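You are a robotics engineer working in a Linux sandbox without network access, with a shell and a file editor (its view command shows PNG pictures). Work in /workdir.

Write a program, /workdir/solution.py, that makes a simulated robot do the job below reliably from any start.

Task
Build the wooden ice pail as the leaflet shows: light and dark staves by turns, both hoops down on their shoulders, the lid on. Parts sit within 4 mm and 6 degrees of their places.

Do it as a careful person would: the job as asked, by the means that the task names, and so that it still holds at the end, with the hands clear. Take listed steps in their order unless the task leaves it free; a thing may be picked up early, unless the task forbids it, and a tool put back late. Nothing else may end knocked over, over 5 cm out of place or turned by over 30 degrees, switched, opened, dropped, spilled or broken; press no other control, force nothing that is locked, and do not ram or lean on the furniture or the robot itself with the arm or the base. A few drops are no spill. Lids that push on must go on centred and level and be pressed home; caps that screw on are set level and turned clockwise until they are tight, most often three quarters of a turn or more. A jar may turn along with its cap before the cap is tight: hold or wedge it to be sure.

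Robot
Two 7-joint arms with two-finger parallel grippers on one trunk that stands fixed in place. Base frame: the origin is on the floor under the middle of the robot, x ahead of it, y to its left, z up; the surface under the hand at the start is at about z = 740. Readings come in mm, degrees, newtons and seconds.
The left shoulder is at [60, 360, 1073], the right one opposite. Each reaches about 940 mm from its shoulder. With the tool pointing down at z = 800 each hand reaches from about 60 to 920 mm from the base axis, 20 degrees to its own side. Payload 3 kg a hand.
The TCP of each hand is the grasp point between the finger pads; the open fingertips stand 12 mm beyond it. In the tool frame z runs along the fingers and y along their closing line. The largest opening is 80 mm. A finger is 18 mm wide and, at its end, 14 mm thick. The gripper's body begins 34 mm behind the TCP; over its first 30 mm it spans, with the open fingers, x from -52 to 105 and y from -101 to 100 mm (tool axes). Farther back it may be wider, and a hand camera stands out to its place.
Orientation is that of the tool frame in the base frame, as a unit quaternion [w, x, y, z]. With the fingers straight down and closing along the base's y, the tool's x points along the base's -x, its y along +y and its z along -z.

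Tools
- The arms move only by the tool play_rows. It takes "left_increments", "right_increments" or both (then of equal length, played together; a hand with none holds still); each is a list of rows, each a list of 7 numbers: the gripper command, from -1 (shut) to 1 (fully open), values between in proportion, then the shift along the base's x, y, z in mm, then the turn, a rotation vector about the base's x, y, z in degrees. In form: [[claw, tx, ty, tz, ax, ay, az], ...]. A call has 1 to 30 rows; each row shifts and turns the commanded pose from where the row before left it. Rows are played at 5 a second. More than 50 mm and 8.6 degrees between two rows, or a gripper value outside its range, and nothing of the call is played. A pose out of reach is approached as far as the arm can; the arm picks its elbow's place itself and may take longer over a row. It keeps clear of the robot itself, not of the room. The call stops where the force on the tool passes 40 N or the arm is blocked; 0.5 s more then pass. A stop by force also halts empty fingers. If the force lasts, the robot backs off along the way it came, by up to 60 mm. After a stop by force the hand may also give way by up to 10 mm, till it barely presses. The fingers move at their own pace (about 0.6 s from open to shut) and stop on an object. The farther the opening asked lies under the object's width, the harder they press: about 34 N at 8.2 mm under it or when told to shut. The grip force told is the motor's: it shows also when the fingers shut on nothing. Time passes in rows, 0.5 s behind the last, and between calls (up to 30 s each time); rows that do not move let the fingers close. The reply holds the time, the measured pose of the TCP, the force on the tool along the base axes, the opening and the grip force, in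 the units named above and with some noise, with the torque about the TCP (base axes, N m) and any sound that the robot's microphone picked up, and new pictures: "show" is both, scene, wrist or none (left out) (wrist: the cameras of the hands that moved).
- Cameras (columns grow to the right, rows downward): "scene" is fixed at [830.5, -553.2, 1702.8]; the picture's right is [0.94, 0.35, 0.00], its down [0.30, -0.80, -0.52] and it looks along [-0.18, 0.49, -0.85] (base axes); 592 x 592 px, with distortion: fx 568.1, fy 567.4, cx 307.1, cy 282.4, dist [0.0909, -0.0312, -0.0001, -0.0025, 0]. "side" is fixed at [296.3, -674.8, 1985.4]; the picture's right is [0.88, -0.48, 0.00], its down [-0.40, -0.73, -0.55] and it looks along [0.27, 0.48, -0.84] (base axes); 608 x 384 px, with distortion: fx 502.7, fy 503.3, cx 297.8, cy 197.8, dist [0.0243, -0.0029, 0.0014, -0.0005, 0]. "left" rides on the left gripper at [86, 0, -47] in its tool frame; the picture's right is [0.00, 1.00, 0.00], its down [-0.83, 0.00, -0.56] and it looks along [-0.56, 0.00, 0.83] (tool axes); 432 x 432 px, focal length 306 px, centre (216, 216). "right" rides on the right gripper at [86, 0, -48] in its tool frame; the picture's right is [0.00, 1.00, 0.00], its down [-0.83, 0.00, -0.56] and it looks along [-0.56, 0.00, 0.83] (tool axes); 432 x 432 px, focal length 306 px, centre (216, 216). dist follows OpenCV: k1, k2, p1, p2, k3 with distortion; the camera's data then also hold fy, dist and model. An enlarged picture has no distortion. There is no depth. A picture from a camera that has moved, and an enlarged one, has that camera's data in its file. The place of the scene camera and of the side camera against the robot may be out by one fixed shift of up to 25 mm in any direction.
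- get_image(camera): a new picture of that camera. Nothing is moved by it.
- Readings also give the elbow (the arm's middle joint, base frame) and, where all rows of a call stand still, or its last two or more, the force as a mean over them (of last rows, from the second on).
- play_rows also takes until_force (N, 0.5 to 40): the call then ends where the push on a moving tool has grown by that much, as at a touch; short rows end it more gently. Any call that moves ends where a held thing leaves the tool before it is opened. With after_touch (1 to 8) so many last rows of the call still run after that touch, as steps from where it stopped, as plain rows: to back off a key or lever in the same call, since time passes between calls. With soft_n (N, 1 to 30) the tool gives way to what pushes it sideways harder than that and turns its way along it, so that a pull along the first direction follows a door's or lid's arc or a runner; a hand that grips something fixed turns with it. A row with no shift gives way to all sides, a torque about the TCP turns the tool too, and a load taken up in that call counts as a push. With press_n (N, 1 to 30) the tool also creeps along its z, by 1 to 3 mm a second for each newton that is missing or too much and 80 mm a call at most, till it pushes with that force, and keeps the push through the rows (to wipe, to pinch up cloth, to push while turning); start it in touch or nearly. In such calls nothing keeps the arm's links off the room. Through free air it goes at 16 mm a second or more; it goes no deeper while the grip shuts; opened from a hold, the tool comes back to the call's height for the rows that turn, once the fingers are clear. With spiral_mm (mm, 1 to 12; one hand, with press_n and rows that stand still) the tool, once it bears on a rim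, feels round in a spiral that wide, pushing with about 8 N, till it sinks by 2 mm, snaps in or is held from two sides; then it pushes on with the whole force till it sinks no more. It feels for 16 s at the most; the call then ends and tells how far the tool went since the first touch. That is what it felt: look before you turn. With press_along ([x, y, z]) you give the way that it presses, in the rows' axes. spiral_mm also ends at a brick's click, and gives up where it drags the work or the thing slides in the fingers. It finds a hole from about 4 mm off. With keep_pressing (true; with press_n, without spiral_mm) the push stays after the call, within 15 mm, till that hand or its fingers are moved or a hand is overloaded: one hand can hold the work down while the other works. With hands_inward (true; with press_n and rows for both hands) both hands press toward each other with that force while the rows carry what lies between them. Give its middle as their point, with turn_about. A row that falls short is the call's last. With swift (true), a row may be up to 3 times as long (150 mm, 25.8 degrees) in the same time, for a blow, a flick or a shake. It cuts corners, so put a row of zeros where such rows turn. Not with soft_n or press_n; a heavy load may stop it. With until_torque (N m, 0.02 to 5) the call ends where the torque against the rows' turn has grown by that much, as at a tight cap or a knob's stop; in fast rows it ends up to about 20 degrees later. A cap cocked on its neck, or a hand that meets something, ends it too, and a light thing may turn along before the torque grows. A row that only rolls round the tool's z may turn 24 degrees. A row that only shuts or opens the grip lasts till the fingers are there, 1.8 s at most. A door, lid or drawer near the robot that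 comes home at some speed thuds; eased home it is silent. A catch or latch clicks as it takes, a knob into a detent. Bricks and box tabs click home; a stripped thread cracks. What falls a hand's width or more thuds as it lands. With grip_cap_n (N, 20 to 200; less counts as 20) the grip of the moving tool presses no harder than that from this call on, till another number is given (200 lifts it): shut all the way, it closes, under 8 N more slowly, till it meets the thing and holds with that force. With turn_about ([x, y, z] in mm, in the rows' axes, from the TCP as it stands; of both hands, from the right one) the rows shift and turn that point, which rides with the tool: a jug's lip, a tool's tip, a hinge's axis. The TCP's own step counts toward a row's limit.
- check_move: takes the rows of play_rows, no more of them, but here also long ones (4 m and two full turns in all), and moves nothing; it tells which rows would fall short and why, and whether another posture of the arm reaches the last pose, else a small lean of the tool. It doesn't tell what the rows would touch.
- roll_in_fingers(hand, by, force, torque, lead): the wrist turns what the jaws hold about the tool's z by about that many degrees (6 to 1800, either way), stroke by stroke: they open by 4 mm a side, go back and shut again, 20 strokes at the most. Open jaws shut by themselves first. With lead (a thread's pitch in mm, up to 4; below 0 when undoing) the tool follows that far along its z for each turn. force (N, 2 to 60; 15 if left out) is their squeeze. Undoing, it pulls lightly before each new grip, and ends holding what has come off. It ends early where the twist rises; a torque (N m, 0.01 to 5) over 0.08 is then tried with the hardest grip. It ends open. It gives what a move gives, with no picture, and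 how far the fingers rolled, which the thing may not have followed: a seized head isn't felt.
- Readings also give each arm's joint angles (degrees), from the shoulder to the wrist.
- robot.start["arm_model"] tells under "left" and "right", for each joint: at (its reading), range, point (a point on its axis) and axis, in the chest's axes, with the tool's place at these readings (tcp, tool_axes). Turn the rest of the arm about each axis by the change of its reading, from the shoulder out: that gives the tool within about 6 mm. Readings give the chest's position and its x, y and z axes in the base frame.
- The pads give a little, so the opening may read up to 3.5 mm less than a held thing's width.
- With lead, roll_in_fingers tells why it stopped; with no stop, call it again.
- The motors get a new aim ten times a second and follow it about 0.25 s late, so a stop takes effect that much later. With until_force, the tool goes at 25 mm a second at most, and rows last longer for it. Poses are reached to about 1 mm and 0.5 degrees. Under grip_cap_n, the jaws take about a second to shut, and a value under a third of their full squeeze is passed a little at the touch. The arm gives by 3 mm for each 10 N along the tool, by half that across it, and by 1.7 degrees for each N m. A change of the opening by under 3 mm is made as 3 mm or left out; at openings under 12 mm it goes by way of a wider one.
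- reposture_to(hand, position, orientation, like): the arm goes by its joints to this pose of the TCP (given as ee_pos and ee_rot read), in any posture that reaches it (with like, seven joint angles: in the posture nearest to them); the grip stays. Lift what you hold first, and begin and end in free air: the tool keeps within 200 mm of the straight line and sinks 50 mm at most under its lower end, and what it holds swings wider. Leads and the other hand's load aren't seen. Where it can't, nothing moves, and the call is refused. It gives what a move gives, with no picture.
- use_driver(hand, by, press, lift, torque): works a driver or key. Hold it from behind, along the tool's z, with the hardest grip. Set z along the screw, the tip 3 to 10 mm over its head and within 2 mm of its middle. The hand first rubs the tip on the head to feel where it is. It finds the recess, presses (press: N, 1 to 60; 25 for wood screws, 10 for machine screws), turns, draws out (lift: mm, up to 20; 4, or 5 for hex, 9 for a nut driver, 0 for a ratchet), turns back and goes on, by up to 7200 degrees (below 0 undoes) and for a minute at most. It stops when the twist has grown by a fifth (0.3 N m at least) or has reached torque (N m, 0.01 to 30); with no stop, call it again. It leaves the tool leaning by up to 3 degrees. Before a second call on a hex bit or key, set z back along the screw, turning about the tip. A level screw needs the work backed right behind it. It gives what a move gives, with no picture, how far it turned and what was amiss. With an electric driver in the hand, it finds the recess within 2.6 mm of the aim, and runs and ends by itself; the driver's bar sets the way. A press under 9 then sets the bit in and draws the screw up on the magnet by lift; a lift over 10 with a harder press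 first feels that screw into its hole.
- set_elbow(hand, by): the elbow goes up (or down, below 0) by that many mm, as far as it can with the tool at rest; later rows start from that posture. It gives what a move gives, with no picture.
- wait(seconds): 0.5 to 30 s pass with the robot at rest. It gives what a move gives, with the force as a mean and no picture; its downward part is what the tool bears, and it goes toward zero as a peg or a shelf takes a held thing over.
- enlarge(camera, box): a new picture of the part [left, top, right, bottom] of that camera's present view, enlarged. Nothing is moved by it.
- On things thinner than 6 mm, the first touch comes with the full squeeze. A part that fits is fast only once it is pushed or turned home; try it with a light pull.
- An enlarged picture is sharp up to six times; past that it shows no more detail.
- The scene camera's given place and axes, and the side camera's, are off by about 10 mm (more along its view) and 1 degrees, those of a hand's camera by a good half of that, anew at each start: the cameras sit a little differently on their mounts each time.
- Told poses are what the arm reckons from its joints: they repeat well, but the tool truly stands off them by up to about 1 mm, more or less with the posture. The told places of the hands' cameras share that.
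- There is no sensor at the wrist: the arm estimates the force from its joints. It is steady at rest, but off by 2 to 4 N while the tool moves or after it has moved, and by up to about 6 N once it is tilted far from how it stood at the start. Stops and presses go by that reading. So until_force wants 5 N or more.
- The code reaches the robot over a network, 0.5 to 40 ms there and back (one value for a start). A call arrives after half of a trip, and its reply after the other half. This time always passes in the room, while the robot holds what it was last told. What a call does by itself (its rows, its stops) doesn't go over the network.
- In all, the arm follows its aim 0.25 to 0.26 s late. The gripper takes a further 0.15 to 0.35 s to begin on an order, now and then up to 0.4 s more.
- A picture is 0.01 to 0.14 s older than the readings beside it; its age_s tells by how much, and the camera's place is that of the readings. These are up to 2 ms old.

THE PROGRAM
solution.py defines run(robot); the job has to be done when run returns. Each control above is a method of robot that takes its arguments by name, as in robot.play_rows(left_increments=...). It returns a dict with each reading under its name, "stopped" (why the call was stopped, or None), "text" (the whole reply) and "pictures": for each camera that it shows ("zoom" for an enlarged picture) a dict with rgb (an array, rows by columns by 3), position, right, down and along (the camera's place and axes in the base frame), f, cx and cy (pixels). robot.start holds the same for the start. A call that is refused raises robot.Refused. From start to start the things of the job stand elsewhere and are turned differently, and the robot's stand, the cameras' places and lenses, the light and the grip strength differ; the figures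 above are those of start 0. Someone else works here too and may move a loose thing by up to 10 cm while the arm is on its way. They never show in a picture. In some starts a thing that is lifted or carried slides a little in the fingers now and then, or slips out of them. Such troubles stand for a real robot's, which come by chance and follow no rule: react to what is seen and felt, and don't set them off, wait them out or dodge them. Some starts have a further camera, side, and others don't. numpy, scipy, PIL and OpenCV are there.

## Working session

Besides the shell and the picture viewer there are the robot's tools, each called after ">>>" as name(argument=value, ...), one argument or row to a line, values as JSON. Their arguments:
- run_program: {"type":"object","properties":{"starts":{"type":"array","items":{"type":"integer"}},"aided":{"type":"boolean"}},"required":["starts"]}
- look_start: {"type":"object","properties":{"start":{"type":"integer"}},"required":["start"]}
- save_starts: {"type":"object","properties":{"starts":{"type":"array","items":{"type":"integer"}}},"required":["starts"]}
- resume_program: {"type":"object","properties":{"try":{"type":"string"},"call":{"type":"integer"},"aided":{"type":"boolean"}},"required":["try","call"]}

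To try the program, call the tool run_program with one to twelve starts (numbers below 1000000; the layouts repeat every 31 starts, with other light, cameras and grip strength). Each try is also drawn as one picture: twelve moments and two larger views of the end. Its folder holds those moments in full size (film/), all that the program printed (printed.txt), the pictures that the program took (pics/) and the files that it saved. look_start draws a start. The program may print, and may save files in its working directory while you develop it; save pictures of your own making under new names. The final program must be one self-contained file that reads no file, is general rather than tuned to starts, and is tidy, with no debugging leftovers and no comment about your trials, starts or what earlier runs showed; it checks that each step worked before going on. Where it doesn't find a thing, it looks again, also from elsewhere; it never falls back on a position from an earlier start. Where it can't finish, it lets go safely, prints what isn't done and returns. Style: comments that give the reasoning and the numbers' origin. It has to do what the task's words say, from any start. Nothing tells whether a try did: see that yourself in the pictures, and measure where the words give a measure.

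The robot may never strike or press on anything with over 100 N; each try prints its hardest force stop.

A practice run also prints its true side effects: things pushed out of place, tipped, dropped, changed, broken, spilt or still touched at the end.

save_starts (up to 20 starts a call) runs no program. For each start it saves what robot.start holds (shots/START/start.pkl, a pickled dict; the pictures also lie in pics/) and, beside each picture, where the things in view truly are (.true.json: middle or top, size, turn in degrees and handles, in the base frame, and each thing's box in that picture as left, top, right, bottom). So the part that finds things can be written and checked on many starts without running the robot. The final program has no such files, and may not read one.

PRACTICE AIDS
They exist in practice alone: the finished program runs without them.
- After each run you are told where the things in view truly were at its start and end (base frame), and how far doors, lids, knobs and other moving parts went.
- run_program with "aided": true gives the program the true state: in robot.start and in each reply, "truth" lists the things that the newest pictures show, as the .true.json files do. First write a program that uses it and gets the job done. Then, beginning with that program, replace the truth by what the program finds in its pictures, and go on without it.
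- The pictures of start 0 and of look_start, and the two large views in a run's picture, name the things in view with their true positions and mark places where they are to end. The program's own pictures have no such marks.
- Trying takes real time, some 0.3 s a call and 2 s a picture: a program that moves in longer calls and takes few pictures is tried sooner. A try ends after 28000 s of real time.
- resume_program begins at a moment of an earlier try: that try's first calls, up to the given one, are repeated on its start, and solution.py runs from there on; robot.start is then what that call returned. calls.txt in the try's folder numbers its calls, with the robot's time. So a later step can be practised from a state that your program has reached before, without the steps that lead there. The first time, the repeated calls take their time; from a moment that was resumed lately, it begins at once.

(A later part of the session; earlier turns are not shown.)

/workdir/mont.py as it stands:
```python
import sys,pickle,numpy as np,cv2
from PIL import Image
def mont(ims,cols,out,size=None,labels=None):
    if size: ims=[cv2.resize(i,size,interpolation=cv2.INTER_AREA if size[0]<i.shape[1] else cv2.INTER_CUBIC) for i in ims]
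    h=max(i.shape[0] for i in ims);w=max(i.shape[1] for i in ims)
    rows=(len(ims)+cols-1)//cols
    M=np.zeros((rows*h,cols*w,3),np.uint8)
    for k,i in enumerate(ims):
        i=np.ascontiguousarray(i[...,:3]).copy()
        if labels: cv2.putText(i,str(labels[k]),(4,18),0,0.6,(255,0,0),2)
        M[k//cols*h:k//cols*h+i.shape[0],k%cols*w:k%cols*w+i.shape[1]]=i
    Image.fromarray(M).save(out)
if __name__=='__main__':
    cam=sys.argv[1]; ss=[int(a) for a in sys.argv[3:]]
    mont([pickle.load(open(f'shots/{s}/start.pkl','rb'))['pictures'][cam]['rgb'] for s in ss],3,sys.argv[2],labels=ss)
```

```bash
cd /workdir && cat src/70_job.py
```

```text
# ---------------------------------------------------------------- the job

TRIES = 14              # steps in a row that bring no part on, before giving up
LOOK_HEIGHT = 75.0      # from this far above a grip, the part is in the middle of the picture


def way_in(kind):
    """Offsets from a part's seat (in its own axes): where it is measured above the pail, and
    where it is lined up once more, just short of the tightest place."""
    if kind == 'stave':
        # 6 mm further out, its bevelled sides clear the neighbours by 2.3 mm.
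        return (6, 0, STAVE_HEIGHT + 16), (6, 0, FOOT_TOP - GROOVE_FLOOR + 5)
    if kind == 'black hoop':        # it has to pass the upper shoulder, with 0.6 mm to spare
        return (0, 0, STAVE_HEIGHT - LOWER_SHOULDER + 26), (0, 0, UPPER_SHOULDER - LOWER_SHOULDER + 4)
    depth = {'brass hoop': STAVE_HEIGHT - UPPER_SHOULDER + 1, 'liner': PAIL_TOP - FOOT_TOP,
             'drain plate': LINER_HEIGHT - LINER_FLOOR, 'lid': LID_PLUG}[kind]
    return (0, 0, depth + 26), (0, 0, depth + 4)


class Job(Planner):
    # ---- taking and letting go

    def take(self, plan):
        """Brings open fingers down round the part and shuts them.  False if the part turns
        out to stand a little elsewhere, and the plan has to be made anew."""
        part, arm, grip = plan.part, plan.arm, plan.grip
        planned, views = part.pose(), []
        above = self.clear(arm, backed(planned @ grip.T, LOOK_HEIGHT, grip.axial))
        # Someone may have moved it, so it is measured again: from 45 mm aside, where a
        # stave shows its face, and from just above.
        self.travel(arm, min((above @ pose((0, y, 0)) for y in (45, -45)),
                             key=lambda T: (self.walled_in(T), arm.stretch(T))))
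        arm.jaws(grip.coming)
        flat = has_fallen(planned) and part.kind == 'stave'
        for rise in (30.0, 5.0 if flat else 0.0):
            if not self.look_at(arm, part, views):
                part.lost = True
                raise Setback(f'the {part.name} is not where it was')
            if max(misfit(part.kind, planned, part.pose())) > 6:
                return False
            if len(views) == 1:
                arm.move(part.pose() @ inv(planned) @ above)
            if not arm.feel(backed(part.pose() @ pose(-2 * grip.lead) @ grip.T, rise, grip.axial), 10, 5.0):
                raise Setback(f'the hand met something on its way down to the {part.name}')
        if grip.lead.any():         # this pushes the part on by a millimetre
            arm.feel(part.pose() @ pose(grip.lead) @ grip.T, 7, 1.2)
            part.put(arm.at @ inv(grip.T), LOOSE)
        if flat:        # its edges may lie right on the board, so the fingertips feel for that
            arm.put_down(backed(part.pose() @ grip.T, -4), 9)
        arm.jaws(0)
        part.tried.append(arm.aim)
        self.have(arm, part, grip, arm.aim)
        if not arm.holds():
            self.let_go(arm)
            raise Setback(f'the fingers missed the {part.name}')
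        return True

    def have(self, arm, part, grip, source):
        """From now on the part rides with the hand."""
        part.put(inv(arm.at) @ part.pose(), PADS, arm.node)
        arm.held, arm.grip, arm.source = part, grip, source
        part.seat, part.lost = None, False

    def lift(self, arm):
        """Lifts the held part clear, slowly for as long as it may catch on something."""
        if not arm.feel(raised(arm.aim, STAVE_HEIGHT if self.is_on_pail(arm.held) else 18), 15, 3.0):
            raise Setback(f'the {arm.held.name} did not come up: {arm.stopped}')
        arm.move(self.clear(arm, arm.aim), step=25.0)

    def tool_for(self, arm, place, offset=(0, 0, 0)):
        """The tool pose that puts the held part at an offset from a place."""
        return self.foot.pose() @ place @ pose(offset) @ inv(arm.held.node.T)

    def let_go(self, arm):
        """Opens no wider than the neighbours allow, and draws the fingers off the part."""
        arm.held.put(arm.held.pose(), LOOSE)
        arm.held = None
        arm.jaws(arm.grip.leaving)
        arm.feel(backed(arm.aim, 25, arm.grip.axial), 10, 5.0)

    def check_held(self, arm):
        """Measures the held part from both hands."""
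        arm.settle()
        if arm.is_empty():
            raise Setback(f'the {arm.held.name} has slipped out')
        points = self.cloud([arm.held])
        return self.see_held(arm, [arm.picture(points, 15), self.from_other(arm, points)])

    def descend(self, arm, T):
        """Lines the tool up over a pose, which levels a part that has slid, and only then goes down."""
        arm.move(raised(T, max(0.0, arm.aim[2, 3] - T[2, 3])), T)

    def set_down(self, arm, place):
        """Stands the held part on the board."""
        self.travel(arm, self.clear(arm, self.tool_for(arm, place)))
        if self.check_held(arm):    # a stave stands only if it is let go within 5 degrees of upright
            self.descend(arm, self.tool_for(arm, place, (0, 0, 40)))
        arm.put_down(self.tool_for(arm, place, (0, 0, -6)), 16)
        self.let_go(arm)
        self.park(arm)

    def stand_held(self, arm):
        """Stands the held part on a free spot, clear of the hands' work at the pail; False if there is none."""
        plan = self.plan_aside(arm.held, self.foot.middle() + circle(100, 0))
        if plan:
            self.set_down(arm, plan.place)
        return bool(plan)

    def put_back(self, arm):
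        """Puts the held part where it was taken from; but a holder is too narrow to be found blind."""
        arm.feel(self.clear(arm, arm.aim), 20, 5.0)
        if arm.held.kind == 'stave' and self.stand_held(arm):
            return
        if arm.source is None:      # it was handed over, so it goes straight down till it touches
            arm.put_down(raised(arm.aim, BOARD_Z - self.cloud([arm.held])[:, 2].min() - 5), 20)
        else:
            arm.held.lost = True
            self.travel(arm, self.clear(arm, arm.source))
            arm.put_down(arm.source, 15)

    def free_hands(self):
        """Puts down what is held, and draws both hands back."""
        for arm in sorted(self.arms, key=lambda arm: bool(arm.held)):
            if arm.held and not arm.is_empty():
                try:
                    self.put_back(arm)
                except Setback as setback:
                    print(f'While putting a part down: {setback}.')
            if arm.held:
                arm.held.lost = True
                self.let_go(arm)
            arm.feel(self.clear(arm, arm.aim), 20, 5.0)
        for arm in self.arms:
            self.park(arm)

    # ---- putting a part on the pail

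    def measure(self, arm, held_too):
        """Measures the pail from the working hand, and perhaps the held part against it."""
        part = arm.held
        arm.settle()
        if not arm.holds():
            raise Setback(f'the {part.name} has slipped out')
        points = self.cloud(self.pail() + [part])
        views = [arm.picture(points, 6)]
        if not self.see_pail(views):
            raise Setback('the pail is not where it was')
        if held_too:
            views += filter(None, [self.watch(arm, points)])
            if not self.see_held(arm, views):
                raise Setback(f'the {part.name} is not seen in the fingers')

    def lower(self, arm, place):
        """Brings the held part down from above the pail; True if it comes to bear at its seat's height."""
        kind = arm.held.kind
        high, low = way_in(kind)
        self.measure(arm, True)
        self.descend(arm, self.tool_for(arm, place, high))
        if not arm.feel(self.tool_for(arm, place, low), 8, 5.0):
            return False
        # Low down, a stave is hidden by its neighbours and the black hoop by the hand: only the pail is measured.
        self.measure(arm, kind not in ('stave', 'black hoop'))
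        if not all(arm.feel(self.tool_for(arm, place, offset), 8, 1.5) for offset in (low, (0, 0, low[2]))):
            return False
        # Slowly past the mouth, and onto the seat with about 7 N.
        height = low[2]
        for stop, step in ((height - 10, 1.5), (3.0, 5.0), (-5.0, 1.0)):
            if stop < height and not arm.feel(self.tool_for(arm, place, (0, 0, stop)), 7, step):
                break
            height = min(height, stop)
        arm.ease()
        return arm.holds() and abs(arm.at[2, 3] - self.tool_for(arm, place)[2, 3]) < 1.8

    def withdraw(self, arm, place):
        """Takes the held part back up the way it came."""
        if not arm.holds():
            raise Setback(f'the {arm.held.name} has slipped out')
        for offset in way_in(arm.held.kind)[::-1]:
            T = self.tool_for(arm, place, offset)
            rise = T[2, 3] - arm.aim[2, 3]
            if rise > 0 and not (arm.feel(raised(arm.aim, rise), 15, 5.0) and arm.feel(T, 15, 2.0)):
                raise Setback(f'the {arm.held.name} is stuck')

    def inspect(self, part, place):
        """Looks at the pail from both sides, and counts the part as seated only if it is seen there."""
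        for arm in self.arms:
            self.park(arm)
        points = self.cloud(self.pail() + [part])
        self.arms[0].settle()
        views = [self.arms[0].picture(points, 10)]
        if not self.see_pail(views):
            raise Setback('the pail is not where it was')
        views += filter(None, [self.watch(self.arms[0], points)])
        part.put(place, PLACED, self.foot.node)
        rivals = scan(views, part.shape, [part.pose()], grid(span(6, 1.5), span(6, 1.5), np.arange(0, 50, 1.5)), 1.5,
                      [t for t in self.things() if t is not part])
        score = self.refit(views, part, rivals, PLACED)
        off, angle = misfit(part.kind, place, part.node.T)
        if score < SURE or off > 2.5 or angle > 3.0:        # well inside the 4 mm and 6 degrees allowed
            part.put(part.pose(), LOOSE)
            part.lost = True
            raise Setback(f'the {part.name} is not seen in its place')
        part.seat = place
        for other in self.off_the_pail(views):
            raise Setback(f'a {other.name} may have come off the pail')

    def add(self, plan):
        """Takes a part and puts it in its place; if it catches on the way in, it is measured anew."""
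        arm, place = plan.arm, plan.place
        if self.take(plan):
            self.lift(arm)
            self.travel(arm, self.clear(arm, self.tool_for(arm, place, way_in(plan.part.kind)[0])))
            for _ in range(3):
                if self.lower(arm, place):
                    self.let_go(arm)
                    self.inspect(plan.part, place)
                    return
                self.withdraw(arm, place)
            raise Setback(f'the {plan.part.name} does not go in')

    # ---- making room and reach

    def set_aside(self, part, keep_clear=np.zeros((0, 3)), blocker_cost=BLOCKER_COST):
        """Stands a part upright on a free spot of the board, or first what is in the way of that."""
        # A hand that takes a toppled stave or drain plate from above would have to lie
        # flat on the board to stand it up, so as a rule it passes it on to the other one.
        toppled = has_fallen(part.pose()) and part.kind in ('stave', 'drain plate')
        if toppled:
            plan = self.plan_rescue(part, blocker_cost) or (part.kind == 'stave' and self.plan_drag(part))
        else:
            plan = self.plan_aside(part, keep_clear) or self.plan_aside(part, keep_clear, blocker_cost)
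        if not plan:
            raise Setback(f'no way to move the {part.name}')
        if plan.blockers:
            return self.set_aside(plan.blockers[0], self.hand_room(plan), np.inf)
        arm = plan.arm
        if not plan.grip.width:
            self.drag(plan)
        elif self.take(plan):
            self.lift(arm)
            if not toppled:
                self.set_down(arm, plan.place)
            elif not self.stand_held(self.hand_over(arm) if swing_of(plan.grip) > MOST_SWING else arm):
                raise Setback(f'no room to stand the {part.name} up')

    def drag(self, plan):
        """Drags a stave along under the shut fingertips, which grip it better than the board does
        once they press with 16 N.  It may swing aside, so everything is looked at again."""
        stave, arm = plan.part, plan.arm
        here, there = stave.pose(), self.foot.pose() @ plan.place
        self.travel(arm, self.clear(arm, here @ plan.grip.T))
        arm.jaws(0)
        arm.put_down(raised(here @ plan.grip.T, -8), 16)
        if abs(arm.at[2, 3] - (here @ plan.grip.T)[2, 3]) < 6:
            # The rows that stand still give the press time to build up.
            arm.play([arm.aim] * 4 + arm.path([there @ inv(here) @ arm.aim], 3.0), press_n=18, press_along=[0, 0, -1])
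            stave.put(there, LOOSE)
            arm.aim = arm.at
        stave.lost = True
        self.free_hands()
        if self.look_round():
            raise Setback(f'something is out of sight after the {stave.name} was dragged')

    def hand_over(self, arm):
        """Passes the held part to the other hand.  The two tools meet in a V over the board, beside the pail."""
        part, taker, grip = arm.held, self.other(arm), second_grip(arm.held.kind, arm.grip)
        half, y = lean(inv(grip.T) @ arm.grip.T) / 2, self.foot.middle()[1]
        spot = (self.board.pose()[0, 3] - 80, y - np.copysign(140, y), 0)
        meeting = pose(spot, tool_axes(90 * taker.side, half)) @ inv(grip.T)
        meeting = pose(spot - apply(meeting, part.shape.middle)) @ meeting
        mine, theirs = meeting @ inv(part.node.T), meeting @ grip.T
        rise = max(self.safe_height(arm, mine) - mine[2, 3], self.safe_height(taker, theirs) - theirs[2, 3])
        ready = raised(theirs, rise) @ pose((0, 0, -110))
        self.travel(arm, raised(mine, rise))
        taker.jaws(grip.coming)
        self.swing(taker, ready)
        try:
            if not self.check_held(arm):
                raise Setback(f'the {part.name} is not seen in the fingers')
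            taker.move(part.pose() @ grip.T @ pose((0, 0, -60)))
            # A pad that touches first prises the part out of the other hand, and the two arms'
            # reckonings differ by a millimetre or two: so the second hand goes by its own picture.
            taker.settle()
            view = self.from_other(arm, self.cloud([part]))
            view.tool.believe((2, 2, 2, 0.15, 0.15, 0.15))
            fit([(view, part)], [view.tool], self.things())
            T = view.told @ inv(view.tool.T) @ part.pose() @ grip.T
            for back in (30, 0):
                if not taker.feel(T @ pose((0, 0, -back)), 10, 5.0):
                    raise Setback(f'the second hand met something on its way to the {part.name}')
                taker.trim()
            taker.jaws(0)
            if abs(taker.width() - grip.width) > 4:
                raise Setback(f'the second hand missed the {part.name}')
        except Setback:
            taker.jaws(grip.coming)
            taker.feel(ready, 20, 5.0)
            arm.settle()        # for a fresh reading of whether it still holds the part
            raise
        self.have(taker, part, grip, None)
        arm.held = None
        arm.jaws(arm.grip.leaving)
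        arm.feel(arm.aim @ pose((0, 0, -90)), 10, 5.0)
        return taker

    def draw_pail(self, stave, way):
        """Slides the pail through some poses by a stave that stands in its groove."""
        place, plan = stave.seat, self.plan(stave, grips('stave'), [stave.seat])
        if not plan:
            raise Setback('no way to take hold of the pail')
        arm = plan.arm
        if self.take(plan):
            # The stave is raised 1.5 mm, so that it doesn't press the foot onto the board.
            for T in [self.foot.pose()] + way:
                if not arm.feel(T @ place @ pose((0, 0, 1.5)) @ inv(stave.node.T), 15, 3.0):
                    break
            self.foot.put(stave.pose() @ inv(place), STANDING)
            self.measure(arm, False)
            # The foot trails a little, so the stave is stood straight in it again.
            arm.put_down(self.tool_for(arm, place, (0, 0, -3)), 4.5)
            self.let_go(arm)
            self.drawn = True
        self.inspect(stave, place)

    # ---- the leaflet's steps

    def advance(self, part):
        """Puts a part on, or does what has to be done first."""
        places = self.free_seats(part)
        for place in places:
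            if max(misfit(part.kind, self.foot.pose() @ place, part.pose())) < 3:     # it has dropped right in
                return self.inspect(part, place)
        early = [p for name in ORDER[max(2, ORDER.index(part.name) + 1):] for p in self.parts
                 if p.name == name and self.is_on_pail(p)]
        if early:                   # these shut its way in
            return self.set_aside(early[-1])
        if has_fallen(part.pose()):
            return self.set_aside(part)
        # The far slots are beyond reach where the foot stands at first.
        better = self.work_place() if part.kind == 'stave' else None
        if better:
            way, lane, blockers = better
            if blockers:
                return self.set_aside(blockers[0], lane)
            places = [self.handle_seat()]
            for stave in self.pail()[1:]:
                if np.allclose(stave.seat, places[0]):
                    return self.draw_pail(stave, way)
        plan = self.plan(part, grips(part.kind), places, BLOCKER_COST)
        if not plan or (plan.blockers and lean(part.pose()) > 5):       # it may be lying on them
            return self.set_aside(part)
        if plan.blockers:
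            return self.set_aside(plan.blockers[0], self.hand_room(plan))
        return self.add(plan)

    def build(self):
        """Works through the leaflet; returns None, or why it gave up."""
        self.survey()
        fewest, tries, trouble = len(self.parts), 0, None
        while self.to_do():
            if len(self.to_do()) < fewest:
                fewest, tries = len(self.to_do()), 0
            tries += 1
            if tries > TRIES:
                return trouble or 'no headway'
            try:
                if trouble:
                    self.free_hands()
                    missing = self.look_round()
                    if missing:
                        return f'the {missing[0].name} is not found'
                    trouble = None
                self.advance(self.to_do()[0])
            except Setback as setback:
                trouble = str(setback)
                print(f'Setback: {trouble}.')
        return None


def run(robot):
    job = Job(robot)
    try:
        trouble = job.build()
    except (Setback, robot.Refused) as error:
        trouble = str(error)
    if not trouble:
        print('The pail is built.')
        return
    done = [p.name for p in job.parts if p.seat is not None]
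    left = [name for name in ORDER for _ in range((4 if name.endswith('stave') else 1) - done.count(name))]
    print(f'Not finished: {trouble}.  Not on the pail: {", ".join(left)}.')
    try:
        job.free_hands()
    except (Setback, robot.Refused) as error:
        print(f'The hands could not be drawn back: {error}.')
```

```bash
cd /workdir && cat src/50_parts.py
```

```text
# ------------------------------------------------------------------- parts

# What is believed of a pose before a fit (likely errors: shifts, then turns).
STANDING = (20, 20, 0.7, 0.15, 0.15, 15)        # flat on the board
LOOSE = (20, 20, 5, 3, 3, 15)                   # at rest somewhere, perhaps over the board's edge
ANYHOW = (10, 10, 10, 10, 10, 10)               # dropped
KNOWN = (4, 4, 1, 0.6, 0.6, 3)                  # where it was last seen
PLACED = (2, 2, 2, 1.5, 1.5, 1.5)               # just let go of
SEATED = (0.4, 0.4, 0.3, 0.4, 0.4, 0.6)         # the play that the fits leave
# Support (see there) is about 0.6 to 0.9 for a true fit, and under 0.45 for chance edges.
# Chance has little scope where a thing is only to be confirmed in its place, so less will do there.
SURE, CONFIRMED = 0.5, 0.42


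class Part(Thing):
    def __init__(self, name, kind, T):
        super().__init__(name, SHAPES[kind], Node(T, LOOSE))
        self.kind, self.seat = kind, None       # seat: its place on the foot, once it is there
        self.tried = []                         # the tool poses at which it has been taken
        self.lost = False                       # whether it has to be searched for

    def put(self, T, doubt, parent=None):
        """Gives the part a pose relative to a parent node."""
        self.node.parent = parent
        self.node.believe(doubt, T)


def is_round(kind):
    return kind in ('liner', 'drain plate', 'lid')


def has_fallen(T):
    return lean(T) > 45


def spun(kind, T, turns):
    """A part's pose, turned by each angle about the vertical through its middle."""
    if is_round(kind) and lean(T) < 5:
        return [T]
    middle = apply(T, SHAPES[kind].middle)
    return [pose(middle) @ turned('z', a) @ pose(-middle) @ T for a in turns]


def standing(kind, point):
    """A part upright on the board, with its middle over a point."""
    return pose((*(point - SHAPES[kind].middle)[:2], BOARD_Z))


def attitudes(kind, point):
    """Poses, about 11 degrees apart and with the middle at a point, in which a dropped part may lie."""
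    # A stave's and a hoop's other attitudes are lookalikes of these.
    for tip in np.arange(0, {'stave': 91, 'black hoop': 46, 'brass hoop': 46}.get(kind, 181), 11.25):
        if kind == 'stave':         # unless nearly upright, it lies on a face, not on a bevelled side
            spins = np.arange(0, 360, 15) if tip < 20 else (-25, 0, 25) if tip < 90 else (-25, 0, 25, 180)
        else:
            spins = [0] if is_round(kind) else np.arange(0, 45, 7.5)
        turns = np.linspace(0, 360, 1 + int(35 * np.sin(np.radians(tip))), endpoint=False)
        for turn, spin in itertools.product(turns, spins):
            yield pose(point, rot('z', turn) @ rot('y', -tip) @ rot('z', spin)) @ pose(-SHAPES[kind].middle)


class Ground:
    """A map of the heights of the table and the things on it."""
    CELL, CORNER, SIZE = 2.0, np.array([200.0, -900.0]), (550, 900)

    def __init__(self, things):
        self.height = np.zeros(self.SIZE, np.float32)
        for thing in things:
            for corners in thing.shape.corners:
                corners = apply(thing.pose(), corners)
                top = np.zeros(self.SIZE, np.float32)
                cv2.fillConvexPoly(top, cv2.convexHull(self.cells(corners)[:, ::-1]), corners[:, 2].max())
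                self.height = np.maximum(self.height, top)
        # Places are tried 6 mm apart, so a thing's outline counts as 2 mm smaller where
        # it is in the way, and as 6 mm larger where it holds something up.
        self.firm, self.near = cv2.erode(self.height, np.ones((3, 3))), cv2.dilate(self.height, np.ones((7, 7)))

    def cells(self, points):
        cells = np.rint((points[..., :2] - self.CORNER) / self.CELL)
        return np.clip(cells, 0, np.array(self.SIZE) - 1).astype(np.int32)

    def depth(self, points):
        """How far some points would have to rise to be over everything."""
        i, j = np.moveaxis(self.cells(points), -1, 0)
        return (self.height[i, j] - points[..., 2]).max()

    def rest(self, shape, T, shifts):
        """Lowers a shape from each shift of T; returns a pose, and the shifts of it at which the shape stays."""
        points, middle = apply(T, shape.sparse), apply(T, shape.middle)
        i, j = self.cells(points + shifts[:, None]).transpose(2, 0, 1)
        rise = (self.firm[i, j] - points[:, 2]).max(1)
        # An attitude that is 5 degrees off leaves up to 9 mm under what really touches.
        touches = (points[:, 2] + rise[:, None] < self.near[i, j] + 9) & (self.near[i, j] > 0)
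        sides = (points - middle) @ (circle(1, 0, 8) @ rot('z', heading(T[:3, 2])).T).T > -4
        stays = (touches @ sides).all(1)
        if not stays.any():
            return T, []
        lift = np.median(rise[stays])
        return raised(T, lift), (shifts + (rise[:, None] - lift) * UP)[stays]


def lookalikes(kind, T):
    """Poses in which a part has nearly the same outline as at T."""
    if kind.endswith('hoop'):           # only the lugs tell these apart
        return [T @ turned('z', a) for a in (0, 45, 90, 135)]
    middle = SHAPES[kind].middle
    flips = {'stave': 'xyz', 'liner': 'y'}.get(kind, '') if has_fallen(T) else ''
    poses = [T] + [T @ pose(middle) @ turned(axis, 180) @ pose(-middle) for axis in flips]
    # From afar the liner's two ends look alike, and a fall of this height doesn't turn it right over.
    return [U for U in poses if kind != 'liner' or lean(U) < 125]


def misfit(kind, A, B):
    """How far two poses of a part lie apart: mm at its middle, and degrees."""
    middle = SHAPES[kind].middle
    D = inv(A) @ B
    return norm(apply(D, middle) - middle), lean(D) if is_round(kind) else norm(to_vector(D)[3:])


def seats(kind, turns):
    """A part's places on the foot, one for each turn about the pail's axis."""
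    at = {'stave': (STAVE_APOTHEM, 0, GROOVE_FLOOR),
          'black hoop': (0, 0, GROOVE_FLOOR + LOWER_SHOULDER),
          'brass hoop': (0, 0, GROOVE_FLOOR + UPPER_SHOULDER - 1),      # it sinks 1 mm past the shoulder's edge
          'liner': (0, 0, FOOT_TOP), 'drain plate': (0, 0, FOOT_TOP + LINER_FLOOR),
          'lid': (0, 0, FOOT_TOP + LINER_HEIGHT - LID_PLUG)}[kind]
    return [turned('z', turn) @ pose(at) for turn in turns]


def joined(parts):
    """One shape out of several parts, in the first one's frame."""
    s = Shape()
    for part in parts:
        T, shape = inv(parts[0].pose()) @ part.pose(), part.shape
        s.points += list(apply(T, shape.points))
        s.tangents += list(shape.tangents @ T[:3, :3].T)
        s.lengths += list(shape.lengths)
        s.cloud += list(apply(T, shape.cloud))
        s.solids += [planes @ inv(T) for planes in shape.solids]
    return s.finish()


# ------------------------------------------------------------------- grips

# T: the tool's pose in the part's frame; dislike: a cost that ranks the grips; width: of the
# part between the pads; coming and leaving: the openings to come down with and to let go with;
# lead: the open fingers go this far past T (in the part's axes), having come down twice as far short of it;
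# axial: whether they have to come along their own axis, since one of them goes inside the part.
Grip = namedtuple('Grip', 'T dislike width coming leaving lead axial', defaults=(np.zeros(3), False))


def fingertip(tilt):
    """How far the corners of a tilted pad's end lie below and ahead of the TCP."""
    c, s = np.cos(np.radians(tilt)), np.sin(np.radians(abs(tilt)))
    return 12 * c + 9 * s, 9 * c + 12 * s


def liner_grips(tilts):
    """By the top 12 mm of its wall: seated, the rim is only 14 mm higher than the staves."""
    for side, flip, tilt in grid(np.arange(0, 360, 30), (90, -90), tilts):
        at = 48.5 * direction(side) + (LINER_HEIGHT - 12 + fingertip(tilt)[0]) * UP
        yield Grip(pose(at, tool_axes(side + flip, tilt)), 0.6 * abs(tilt), 4, 26, 14, axial=abs(tilt) > 30)


def grips(kind):
    """The ways to hold a part while it is put on the pail.  A tilt about the closing line keeps
    the pads flat, and gains reach or room."""
    if kind == 'stave':
        # By the faces of the thin top step, 2 mm clear of the shoulder.
        for yaw, tilt in grid((90, -90), span(30, 7.5)):
            at = (4.05, 0, UPPER_SHOULDER + 2 + fingertip(tilt)[0])
            yield Grip(pose(at, tool_axes(yaw, tilt)), 0.25 * abs(tilt), 8.1, 30, 17)
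    elif kind.endswith('hoop'):
        # By a lug, camera outside.  Friction alone lets the hoop droop in a weak grip, so the pads' corners
        # are set against the foot of its wall.  A tilt keeps the palm off the staves, but raises those corners.
        for yaw, tilt in grid((0, 180), (0, 6, 11, 17, 23)):
            below, ahead = fingertip(tilt)
            at = -(SHAPES[kind].outer + ahead) * direction(yaw) + (below + 0.4) * UP
            yield Grip(pose(at, tool_axes(yaw, tilt)), 1.5 * tilt, 16, 32, 26, 1.2 * direction(yaw) - 0.6 * UP)
    elif kind == 'liner':
        yield from liner_grips(span(24, 12))
    else:
        # By the knob.
        for yaw, tilt in grid(np.arange(0, 360, 20), (0, 10, 20, -10, -20, -30, -40)):
            height, width = (81.0, 16) if kind == 'drain plate' else (max(37.0, 20.5 + fingertip(tilt)[0]), 26)
            yield Grip(pose(height * UP, tool_axes(yaw, tilt)), 0.4 * abs(tilt), width, width + 24, width + 12)


def spare_grips(kind):
    """More ways to take a part that lies awkwardly; they only serve to stand it on the board."""
    if kind.endswith('hoop'):
        outer = SHAPES[kind].outer
        for yaw, tilt in grid((0, 180), (0, 15, 30, 45)):       # by a lug, camera inside
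            below, ahead = fingertip(tilt)
            at = -(outer + 1.2 + ahead) * direction(yaw) + (below + 1.0) * UP
            yield Grip(pose(at, tool_axes(yaw + 180, -tilt)), 25 + 0.4 * tilt, 16, 32, 26)
        for side, flip, tilt in grid((45, 90, 135, 225, 270, 315), (90, -90), span(45, 15)):     # by the wall
            at = (outer - 1.45) * direction(side) + (fingertip(tilt)[0] + 1.0) * UP
            yield Grip(pose(at, tool_axes(side + flip, tilt)), 20 + 0.4 * abs(tilt), 2.9, 26, 14, axial=True)
    elif kind == 'liner':       # lying down, it takes half of the quarter turn at each end of the way
        yield from liner_grips((-45, -35, 35, 45))


def cross_grips(kind, swings):
    """The ways to take a stave across its width, or the drain plate across its post, with the
    tool swung off the part's axis by some angles."""
    if kind == 'stave':     # the middles of the pads come to lie on the outer edges of its bevels
        sections = [(thick, z, 2 * (21.18 + thick * TAN_22)) for thick, heights in (
            (13.05, (10, 22, 34)), (10.55, (55, 66, 77)), (8.1, [99])) for z in heights]
    else:
        sections = [(0, 42, 10), (0, 50, 10), (0, 79, 16)]
    for (x, z, width), swing, yaw in itertools.product(sections, swings, (0, 180)):
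        yield Grip(pose((x, 0, z), tool_axes(yaw, swing)) @ pose((0, 0, -2.5)), 0.0, width, width + 20, width + 14)


def presses(rest):
    """The ways to set the shut fingertips on a stave that lies at a pose; they aren't grips, and have no width."""
    for thick, z in ((13.05, 15), (13.05, 32), (10.55, 56), (10.55, 75)):
        top = apply(rest, (thick * (rest[2, 0] > 0), 0, z))
        for yaw, tilt in grid(np.arange(0, 360, 30), span(45, 15)):
            T = pose(top + fingertip(tilt)[0] * UP, tool_axes(yaw, tilt))
            yield Grip(inv(rest) @ T, 0.3 * abs(tilt) + 0.2 * abs(z - 50), 0, 0, 0)


def swing_of(grip):
    """How far off the vertical the tool is when the part that it holds is upright."""
    return 180 - lean(grip.T)


def hand_boxes(opening):
    return np.vstack([finger_boxes(opening), BODY_BOXES])


def second_grip(kind, first):
    """The grip with which the other hand can take a part over and stand it up; None if there is no room."""
    hand = apply(first.T, hand_shape(hand_boxes(first.leaving)).cloud)
    for grip in sorted(cross_grips(kind, span(45, 15)), key=lambda grip: swing_of(grip) - 0.5 * grip.T[2, 3]):
        # Its camera has to be on the side away from the first hand.
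        if grip.T[2, 3] > 54 and grip.T[:3, 0] @ first.T[:3, 2] > 0.1:
            poses = [inv(grip.T @ pose((0, 0, -back))) for back in (0, 20, 40, 70)]
            if (min(box_gap(hand_boxes(grip.coming), apply(T, hand)) for T in poses) > 8
                    and box_gap(BODY_BOXES, apply(poses[0], SHAPES[kind].cloud)) > 4):
                return grip._replace(dislike=0.3 * swing_of(grip) + 0.1 * (99 - grip.T[2, 3]))
    return None


def hang(part, axes, grip):
    """How far below the TCP a part may reach, should it slide by 8 mm and 10 degrees in the
    fingers; a hoop, held far from its middle, by 20 degrees."""
    points, slide = apply(inv(grip), part.shape.cloud), 20 if part.kind.endswith('hoop') else 10
    return 8 - min((points @ (axes @ rot('y', turn))[2]).min() for turn in (-slide, 0, slide))


def box_gap(boxes, points):
    """The least distance between boxes and points."""
    if not len(points):
        return np.inf
    outside = np.maximum(boxes[:, None, 0] - points, points - boxes[:, None, 1])
    return norm(np.maximum(outside, 0), axis=2).min()
```

```bash
cd /workdir && cat src/60_bench.py
```

```text
# ------------------------------------------------------ seeing the work place

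PARKED_JOINTS = (-22, -30, 21, 150, 43, 45, -70)       # elbow up and in, the same for both arms
HEADROOM = 14.0             # kept between the tops of things and what passes over them
TABLE_HALF = (220, 520)     # the board and 60 to 120 mm round it
AHEAD = (760, 0, BOARD_Z)   # the middle of the table, round which the foot and the board are searched for


class Bench:
    """Both arms, and what is known of the things in front of them."""

    def __init__(self, robot):
        self.arms = [Arm(robot, 'left'), Arm(robot, 'right')]
        self.board, self.foot, self.parts = None, None, []

    def other(self, arm):
        return self.arms[arm is self.arms[0]]

    def things(self):
        return [t for t in [self.board, self.foot] + self.parts if t]

    def pail(self):
        return [self.foot] + [p for p in self.parts if p.seat is not None]

    def is_on_pail(self, part):
        """Whether a part is somewhere on or in the pail, be it in its place or not."""
        return norm((part.middle() - self.foot.middle())[:2]) < 72

    def cloud(self, things):
        return np.vstack([apply(t.pose(), t.shape.cloud) for t in things] + [np.zeros((0, 3))])

    # ---- moving about

    def safe_height(self, arm, T):
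        """The TCP's height at which the hand and its load pass over everything."""
        held = [p for p in self.parts if any(a.held is p for a in self.arms)]
        # Before the survey, nothing is taller than a stave.
        top = max(BOARD_Z + STAVE_HEIGHT, *self.cloud([t for t in self.things() if t not in held])[:, 2], 0)
        lowest = (corners_of(hand_boxes(80)) @ T[2, :3]).min()
        if arm.held and arm.held.lost:      # it may hang any way
            lowest = min(lowest, -norm(apply(arm.held.node.T, arm.held.shape.cloud), axis=1).max())
        elif arm.held:
            lowest = min(lowest, -hang(arm.held, T[:3, :3], inv(arm.held.node.T)))
        return top + HEADROOM - lowest

    def clear(self, arm, T, extra=0.0):
        """A tool pose, raised clear of everything and by extra more."""
        return raised(T, max(0.0, self.safe_height(arm, T) + extra - T[2, 3]))

    def swing(self, arm, T):
        """Takes a hand to a pose by the joints, and into the arm's natural posture: left to
        itself, the elbow wanders outwards as the wrist turns."""
        high, over = (self.clear(arm, U, 50) for U in (arm.aim, T))     # such a move may sink 50 mm on its way
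        arm.move(self.clear(arm, arm.aim), arm.within_reach(high))
        if not arm.reposture(arm.within_reach(over), PARKED_JOINTS):
            arm.move(*arm.route(arm.aim, arm.within_reach(over), high[2, 3]))
        if norm(T[:3, 3] - arm.aim[:3, 3]) > 2:
            arm.move(raised(over, -min(50.0, over[2, 3] - T[2, 3])), T)

    def travel(self, arm, T):
        """Takes a hand to a pose over the tops of all things."""
        self.make_way(arm)
        if norm(T[:2, 3] - arm.aim[:2, 3]) < 6 and norm(to_vector(inv(T) @ arm.aim)[3:]) < 3:
            arm.move(T)
        elif min(lean(T), lean(arm.aim)) < 147:     # it is with the tool far off the vertical that the elbow strays
            self.swing(arm, T)
        else:
            arm.move(*arm.route(arm.aim, T, max(self.safe_height(arm, arm.aim), self.safe_height(arm, T))))

    def park(self, arm):
        """Draws a hand back out of the other one's way, with its camera on the pail."""
        middle = self.foot.pose()[1, 3] if self.foot else 0.0
        T = pose((500, np.clip(middle, -90, 90) - 330 * arm.side, 1090), tool_axes(40 * arm.side, 28))
        if norm(T[:3, 3] - arm.aim[:3, 3]) > 45 or norm(to_vector(inv(T) @ arm.aim)[3:]) > 5:
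            self.swing(arm, T)
        if not arm.held:
            arm.jaws(80)        # wide open, the fingers are out of the picture's middle

    def make_way(self, arm):
        self.park(self.other(arm))

    def view_from(self, arm, point, distance, yaw, tilt, points, margin):
        """A picture of a point; yaw counts from the arm's own heading."""
        T = arm.camera_pose(point, distance, heading(point - arm.shoulder) + yaw, tilt)
        self.travel(arm, arm.within_reach(self.clear(arm, T)))
        arm.settle()
        return arm.picture(points, margin)

    def overview(self, aside):
        """Two pictures from each hand, which together show the board and the table round it."""
        views = []
        for arm in self.arms:
            for x, y, z, tilt in ((560, 230, 1080, 0), (724, 250, 1056, -20)):
                self.travel(arm, arm.within_reach(pose((x, (aside - y) * arm.side, z), tool_axes(0, tilt))))
                arm.settle()
                views.append(arm.picture())
        return views

    # ---- finding things

    def sunk(self, thing):
        """How deep a thing's pose has it in the board or the table."""
        points = apply(inv(self.board.pose()), self.cloud([thing]))
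        floor = np.where((abs(points[:, :2]) < BOARD_HALF).all(1), 0.0, TABLE_Z - BOARD_Z)
        return (floor - points[:, 2]).max()

    def try_poses(self, views, thing, poses, doubt):
        """Fits a thing from each pose, and leaves it at the fit that the pictures support best."""
        others = [t for t in self.things() if t is not thing]
        best = (0.0, thing.pose())
        for T in poses:
            thing.put(T, doubt)
            score = support(fit([(v, thing) for v in views], [thing.node], others))
            if self.board:      # a true fit from afar may be 4 mm too low; a deeper one rests on the wrong edges
                score -= 0.03 * max(0.0, self.sunk(thing) - 4)
            best = max(best, (score, thing.pose()), key=lambda entry: entry[0])
        thing.put(best[1], doubt)
        return best[0]

    def bears_out(self, part, score):
        """Whether a part's fit from afar, with that support, is a true one.  In an overexposed
        picture even a true fit is weak, so a doubtful one is put to the test of a closer picture."""
        if SURE - 0.14 < score <= SURE:
            arm = min(self.arms, key=lambda arm: norm(part.middle() - arm.shoulder))
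            view = self.view_from(arm, part.middle(), 240, 0, 15, self.cloud([part]), 18)
            twin = Thing(part.name, part.shape, Node(part.pose(), LOOSE))
            score = support(fit([(view, twin)], [twin.node], [t for t in self.things() if t is not part]))
        return score > SURE

    def calibrate(self):
        """Finds how the cameras really sit on the hands, from views of the foot from all round.
        The board's height is known, and that fixes what turning the hand can't."""
        foot, views, matches = self.foot, [], []
        for arm in self.arms:
            for distance, yaw, tilt in ((270, -65, 10), (330, 0, 0), (290, 0, 22), (270, 65, 10)):
                views.append(self.view_from(arm, foot.middle(), distance, yaw, tilt, self.cloud([foot]), 25))
        for view in views:
            # Each picture is first fitted by itself: its camera may be 10 mm off, and 25 mm along its view.
            poses = [pose(depth * view.camera()[:3, 2]) @ foot.pose() @ turned('z', turn)
                     for depth, turn in grid(span(27, 9), span(8, 4))]
            T = search([view], foot.shape, poses, (30, 30), 3)[0]
            alone = Thing('foot', foot.shape, Node(T, (10, 10, 10, 1, 1, 5)))
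            found = fit([(view, alone)], [alone.node])
            if support(found) > SURE:
                found[0].thing = foot
                matches += found
        views = [m.view for m in matches]
        if any(sum(v.mount is arm.mount for v in views) < 3 for arm in self.arms):
            return False
        foot.node.believe(STANDING)
        nodes = [foot.node] + [arm.mount for arm in self.arms] + [v.tool for v in views]
        adjust(matches, nodes, 100, 5)
        fit([(v, foot) for v in views], nodes, schedule=NARROW)
        # Had the foot been moved between the pictures, the fit would have to shift the hands.
        if max(norm(v.tool.T[:3, 3] - v.told[:3, 3]) for v in views) < 3:
            return True
        for arm in self.arms:
            arm.mount.T = arm.mount.prior.copy()
        return False

    def find_foot(self, views):
        """The foot, or None.  A weak fit will do, since the calibration puts it to the test."""
        foot = Part('foot', 'foot', np.eye(4))
        poses = [pose(AHEAD, rot('z', a)) for a in np.arange(0, 45, 7.5)]
        scores = []
        for T in search(views, foot.shape, poses, (190, 255), 8, count=4):
            # The cameras aren't calibrated yet, so each picture gets a fit of its own.
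            each = [Thing('foot', foot.shape, Node(T, (10, 10, 10, 1, 1, 5))) for _ in views]
            scores.append((support(fit(list(zip(views, each)), [t.node for t in each])), T))
        score, T = max(scores, key=lambda entry: entry[0])
        # The foot looks the same every 45 degrees; slot 0 is the one nearest to 15 degrees left of ahead.
        foot.put(pose(T[:3, 3], rot('z', 15 + wrap(heading(T[:3, 0]) - 15, 45))), STANDING)
        return foot if score > SURE - 0.1 else None

    def find_board(self, views):
        """The board, or None.  A weak fit will do, since the staves have to be found in its holders."""
        board = Part('board', 'board', np.eye(4))
        poses = [pose(AHEAD, rot('z', a)) for a in span(7, 1)]
        poses = search(views, board.shape, poses, (128, 190), 6, count=3)
        return board if self.try_poses(views, board, poses, STANDING) > SURE - 0.1 else None

    def find(self, part, views, centre, half):
        """Searches an area of the table for a part that stands upright; True if it is surely found."""
        kind, others = part.kind, [t for t in self.things() if t is not part]
        poses = spun(kind, standing(kind, centre), np.arange(0, 360, 12) if kind == 'stave' else np.arange(0, 45, 7.5))
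        poses = search(views, part.shape, poses, half, 6, count=12)
        # No part stands where another one does.
        poses = [T for T in poses if all(norm((apply(T, part.shape.middle) - t.middle())[:2]) > 25
                                         for t in others if t is not self.board)][:4]
        return self.bears_out(part, self.try_poses(views, part, [U for T in poses for U in lookalikes(kind, T)], LOOSE))

    def name_staves(self, staves, views):
        """Deals the names of some staves out among them by how bright they look."""
        def shade(stave):
            # Each picture is exposed by itself, so a stave is compared with the board in the same one.
            pairs = [(v.colour(stave, self.things()), v.colour(self.board, self.things())) for v in views]
            return np.mean([a[1] / b[1] for a, b in pairs if a is not None and b is not None] or 1.0)

        for stave, name in zip(sorted(staves, key=shade), sorted(stave.name for stave in staves)):
            stave.name = name

    def find_staves(self, views):
        """The staves start in the board's holders."""
        staves = [Part(name, 'stave', self.board.pose() @ pose(holder + (6.5, 0, 0), rot('z', 180)))
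                  for name, holder in zip(4 * ['light stave', 'dark stave'], HOLDERS)]
        self.parts += staves
        for stave in staves:
            if self.try_poses(views, stave, [stave.pose()], STANDING) < SURE:
                if not self.find(stave, views, stave.middle(), (130, 130)):
                    return False
        self.name_staves(staves, views)
        return True

    def find_rest(self, views):
        """The tall parts come first, because they hide stretches of the hoops."""
        for kind in ('liner', 'lid', 'drain plate', 'brass hoop', 'black hoop'):
            part = Part(kind, kind, np.eye(4))
            if not self.find(part, views, self.board.pose()[:3, 3], TABLE_HALF):
                return False
            self.parts.append(part)
        return True

    def survey(self):
        """Finds everything, looking again from other places if something is missed."""
        calibrated = False
        for aside in (0, 70, -50, 120):
            self.board, self.parts = None, []
            views = self.overview(aside)
            self.foot = self.find_foot(views)
            calibrated = calibrated or (self.foot and self.calibrate())
            if self.foot and calibrated:
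                self.board = self.find_board(views)
                if self.board and self.find_staves(views) and self.find_rest(views):
                    return
        raise Setback('the parts were not all found')

    def poses_on_pail(self, part, views):
        """The likeliest poses for a part that has dropped onto the pail, into its place or askew above it."""
        others = [t for t in self.things() if t is not part]
        turns = [0] if is_round(part.kind) else np.arange(0, 360 if part.kind == 'stave' else 180, 45)
        poses = [self.foot.pose() @ seat @ from_vector((0, 0, 0, *tilt, 0))
                 for seat in seats(part.kind, turns) for tilt in grid(span(10, 10), span(10, 10))]
        best = scan(views, part.shape, poses, grid(span(9, 3), span(9, 3), np.arange(0, 110, 3)), 3, others, 3)
        if part.kind.endswith('hoop'):      # it may also hang over some of the staves, at any slant
            top = apply(self.foot.pose(), PAIL_TOP * UP)
            shifts = grid(span(36, 6), span(36, 6), np.arange(-54, 13, 6))
            best += scan(views, part.shape, attitudes(part.kind, top), shifts, 6, others, 4)
        return best

    def find_again(self, part, views):
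        """Looks for a part that may lie anyhow and on anything: near where it was, then all over the table."""
        others, before = [t for t in self.things() if t is not part], part.pose()
        for view in views:
            view.overlook(others)
        poses = [before] + self.poses_on_pail(part, views)
        for centre, half in ((part.middle(), (130, 130)), (self.board.pose()[:3, 3], TABLE_HALF)):
            poses += search(views, part.shape, list(attitudes(part.kind, centre)), half, 6, (), 8, Ground(others))
            score = self.try_poses(views, part, [U for T in poses for U in lookalikes(part.kind, T)], ANYHOW)
            poses = [part.pose()]
            if score > SURE + 0.08:
                break
        for view in views:
            view.overlook([])
        part.lost = not self.bears_out(part, score)
        part.put(before if part.lost else part.pose(), LOOSE)

    def off_the_pail(self, views):
        """The parts that should show well in their places on the pail, but don't; each with its likeliest pose."""
        matches, off = pair_up(list(itertools.product(views, self.pail()[1:])), self.things(), 2, 1), {}
        for part in self.pail()[1:]:
            if sum(m.share.sum() for m in matches if m.thing is part) > 25:
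                seat = part.pose()
                if part.kind == 'stave':
                    # Its neighbours' edges pass for its own, so poses that lean out of the groove are tried too.
                    rivals = [seat @ from_vector((0, 0, 0.4 * tip, 0, tip, 0)) for tip in range(4, 25, 4)]
                    self.refit(views, part, rivals, PLACED, 0.12)
                if support(matches, part) < 0.25 or misfit(part.kind, seat, part.pose())[1] > 6:
                    off[part] = part.pose()
                part.put(part.seat, SEATED, self.foot.node)
        return off

    def look_round(self):
        """Looks over the whole table again for whatever is no longer where it was; returns what it doesn't find."""
        for aside in (0, 70, -50):
            views = self.overview(aside)
            for arm in self.arms:
                self.park(arm)
                arm.settle()
                views.append(arm.picture())
            missing = [self.foot]
            if self.see_pail(views, 130):
                for part, T in self.off_the_pail(views).items():
                    part.seat, part.lost = None, lean(T) < 6
                    part.put(T, LOOSE)
                loose = [p for p in self.parts if p.seat is None]
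                moved = [p for p in loose if p.lost or self.refit(views, p, [], LOOSE) < CONFIRMED]
                for part in sorted(moved, key=lambda p: p.lost):        # first those that may only have been nudged
                    self.find_again(part, views)
                missing = [p for p in moved if p.lost]
            if not missing:
                # Edges alone don't tell a light stave from a dark one.
                self.name_staves([p for p in loose if p.kind == 'stave'], views)
                break
        return missing

    # ---- looking closely

    def refit(self, views, part, rivals, doubt, margin=0.06, tools=()):
        """Fits a part from where it is believed to be and from rival poses (base frame).  A rival has to be
        better by a margin; the given views' tools may shift.  Returns the support of the fit that is kept."""
        node, others = part.node, [t for t in self.things() if t is not part]
        back = inv(node.parent.world()) if node.parent else np.eye(4)
        believed, fits = node.T.copy(), []
        for k, T in enumerate([believed] + [back @ T for T in rivals]):
            if all(max(misfit(part.kind, T, U)) > 1.5 for _, _, U in fits):
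                node.believe(doubt, T)
                score = support(fit([(v, part) for v in views], [node, *tools], others))
                fits.append((score - margin * (k > 0), score, node.T.copy()))
                for tool in tools:
                    tool.T = tool.prior.copy()
        _, score, T = max(fits, key=lambda entry: entry[0])
        if is_round(part.kind):         # its turn about its axis can't be seen, and is kept
            T = T @ turned('z', heading((inv(T) @ believed)[:3, 0]))
        node.believe(doubt, T if score > SURE else believed)
        return score

    def look_at(self, arm, part, views):
        """Adds a picture to the views of a part at rest, and measures it; False if it isn't there."""
        arm.settle()
        views.append(arm.picture(self.cloud([part]), 18))
        others = [t for t in self.things() if t is not part]
        rivals = search(views, part.shape, spun(part.kind, part.pose(), span(12, 3)), (16, 16), 2, others)
        if has_fallen(part.pose()):
            rivals += lookalikes(part.kind, rivals[0])
        # The hand goes on from where it is, so an earlier picture has to give way to the last one.
        earlier = [view.tool for view in views[:-1]]
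        if self.refit(views, part, rivals, LOOSE if lean(part.pose()) > 3 else KNOWN, tools=earlier) < SURE:
            return False
        return support(pair_up([(views[-1], part)], others, 2, 1)) > CONFIRMED

    def see_held(self, arm, views):
        """Measures how the held part sits in the fingers; False if it can't be made out."""
        part = arm.held
        part.node.T = from_vector(to_vector(part.node.T @ arm.grip.T) * (1, 0, 1, 0, 1, 0)) @ inv(arm.grip.T)
        shifts = grid(span(9, 1.5), [0], span(12, 1.5)) @ arm.at[:3, :3].T
        poses = [arm.at @ turned('y', turn) @ part.node.T for turn in span(30, 1.5)]
        rivals = scan(views, part.shape, poses, shifts, 1.5, [t for t in self.things() if t is not part], 2)
        part.lost = self.refit(views, part, rivals, PADS) < SURE
        return not part.lost

    def see_pail(self, views, reach=20.0):
        """Measures where the pail stands, up to reach from where it did; False if it can't be made out."""
        pail, node = self.pail(), self.foot.node
        believed = node.T.copy()

        def fit_from(T):
            node.believe(STANDING, pose((*T[:2, 3], BOARD_Z), rot('z', heading(T[:3, 0]))))
            for part in pail[1:]:
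                part.put(part.seat, SEATED, node)
            score = support(fit(list(itertools.product(views, pail)), [p.node for p in pail], self.things()))
            return score, [p.node.T.copy() for p in pail]

        best = fit_from(believed)
        step, turn, count = (2, 12, 1) if reach <= 20 else (5, 21, 3)
        for T in search(views, joined(pail), [believed @ turned('z', a) for a in span(turn, 3)], (reach, reach), step,
                        [t for t in self.things() if t not in pail], count):
            if max(misfit('foot', T, best[1][0])) > 3:
                rival = fit_from(T)
                best = rival if rival[0] > best[0] + 0.04 else best
        for part, T in zip(pail, best[1]):
            part.node.T = T
        if best[0] < CONFIRMED:
            node.T = believed
            return False
        return True

    def from_other(self, arm, points):
        """A picture from the parked hand while arm works."""
        view = self.other(arm).picture(points, 10)
        view.hands.append(Thing('hand', hand_shape(hand_boxes(arm.width())), arm.node))
        return view

    def watch(self, arm, points):
        """As from_other, but the two arms' reckonings differ by a millimetre or two, so the
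        pail is used to line the picture up; None if that fails."""
        view = self.from_other(arm, points)
        pail, camera = self.pail(), view.camera()
        shifts = grid(span(6, 1), span(6, 1), [0]) @ camera[:3, :3].T
        T = scan([view], joined(pail), [self.foot.pose()], shifts, 1.0, [t for t in self.things() if t not in pail])[0]
        view.tool.believe((1.5, 1.5, 1.5, 0.15, 0.15, 0.15), self.foot.pose() @ inv(T) @ view.told)
        matches = fit([(view, p) for p in pail], [view.tool], self.things(), NARROW)
        return view if support(matches) > CONFIRMED else None
```

```bash
cd /workdir && python m.py 049_start112 3 430 283 284 342 343 439 440; cat m.py; cat dev/drop4.py
```

```text
import sys,glob; sys.path.insert(0,'/workdir')
from mont import *
run=sys.argv[1]; cols=int(sys.argv[2]); sz=int(sys.argv[3])
fs=[(glob.glob(f'/workdir/runs/{run}*/o{int(n):04d}_*.jpg') or glob.glob(f'/workdir/runs/{run}*/pics/{int(n):03d}_*.png'))[0] if n.isdigit() else glob.glob(f'/workdir/runs/{run}*/{n}*')[0] for n in sys.argv[4:]]
mont([np.array(Image.open(f).convert('RGB')) for f in fs],cols,'/workdir/v/a.png',size=(sz,sz),labels=sys.argv[4:])

# ---- staves toppled beside the pail (development only)
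_rng = np.random.default_rng(int(abs(hash(str(_time.time()))) % 1e9)); _COUNT = [0]
_add = Job.add
def _topple_add(s, plan):
    p, arm = plan.part, plan.arm
    if getattr(p, 'drops', 0) or len(s.pail()) not in (2, 4, 6): return _add(s, plan)
    if getattr(s, 'last_drop', 0) == len(s.pail()): return _add(s, plan)
    if not s.take(plan): return
    s.lift(arm); p.drops = 1; s.last_drop = len(s.pail())
    ground = Ground([t for t in s.things() if t is not p]); tried = 0
    for _ in range(3000):
        phi = _rng.uniform(70, 290); h = phi + _rng.choice([-90, 90]) + _rng.normal(0, 12); face = _rng.choice([0, 180])
        mid = s.foot.pose()[:3, 3] + _rng.uniform(100, 118) * direction(phi)
        if apply(inv(s.board.pose()), mid)[0] < -125: continue
        base = mid - 58 * direction(h)
        U = pose(base, rot('z', h) @ rot('y', 16) @ rot('z', face)) @ pose((-6.5, 0, 0))
        U = raised(U, ground.depth(apply(U, p.shape.cloud)) + 2)
        lying = pose(mid + 22 * UP, rot('z', h) @ rot('y', 90) @ rot('z', face)) @ pose(-p.shape.middle)
        if U[2, 3] > BOARD_Z + 20 or ground.depth(apply(lying, p.shape.cloud)) > 0: continue
        pl = s.plan(p, None, [inv(s.foot.pose()) @ U]); tried += 1
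        if pl or tried > 40: break
    else: pl = None
    if not pl: raise Setback('no place to topple')
    T = s.tool_for(arm, pl.place); s.travel(arm, s.clear(arm, T)); arm.feel(T, 8, 5.0); arm.jaws(50); arm.settle()
    note('TOPPLED', p.name, mid, 'phi %.0f' % phi); p.put(lying, LOOSE); p.lost = True; arm.held = None
    raise Setback('toppled on purpose')
Job.add = _topple_add
_to_do = Job.to_do
Job.to_do = lambda s: [p for p in _to_do(s) if p.kind == 'stave'] if len(s.pail()) < 7 else []
_wrap(Job, 'drag', lambda s, r, pl: note('DRAGGED', pl.part.middle(), 'lean %.0f' % lean(pl.part.pose())), lambda s, pl: note('DRAG from', pl.part.middle(), 'to', apply(s.foot.pose() @ pl.place, pl.part.shape.middle), 'tilt %.0f' % (180 - lean(pl.part.pose() @ pl.grip.T))))
```

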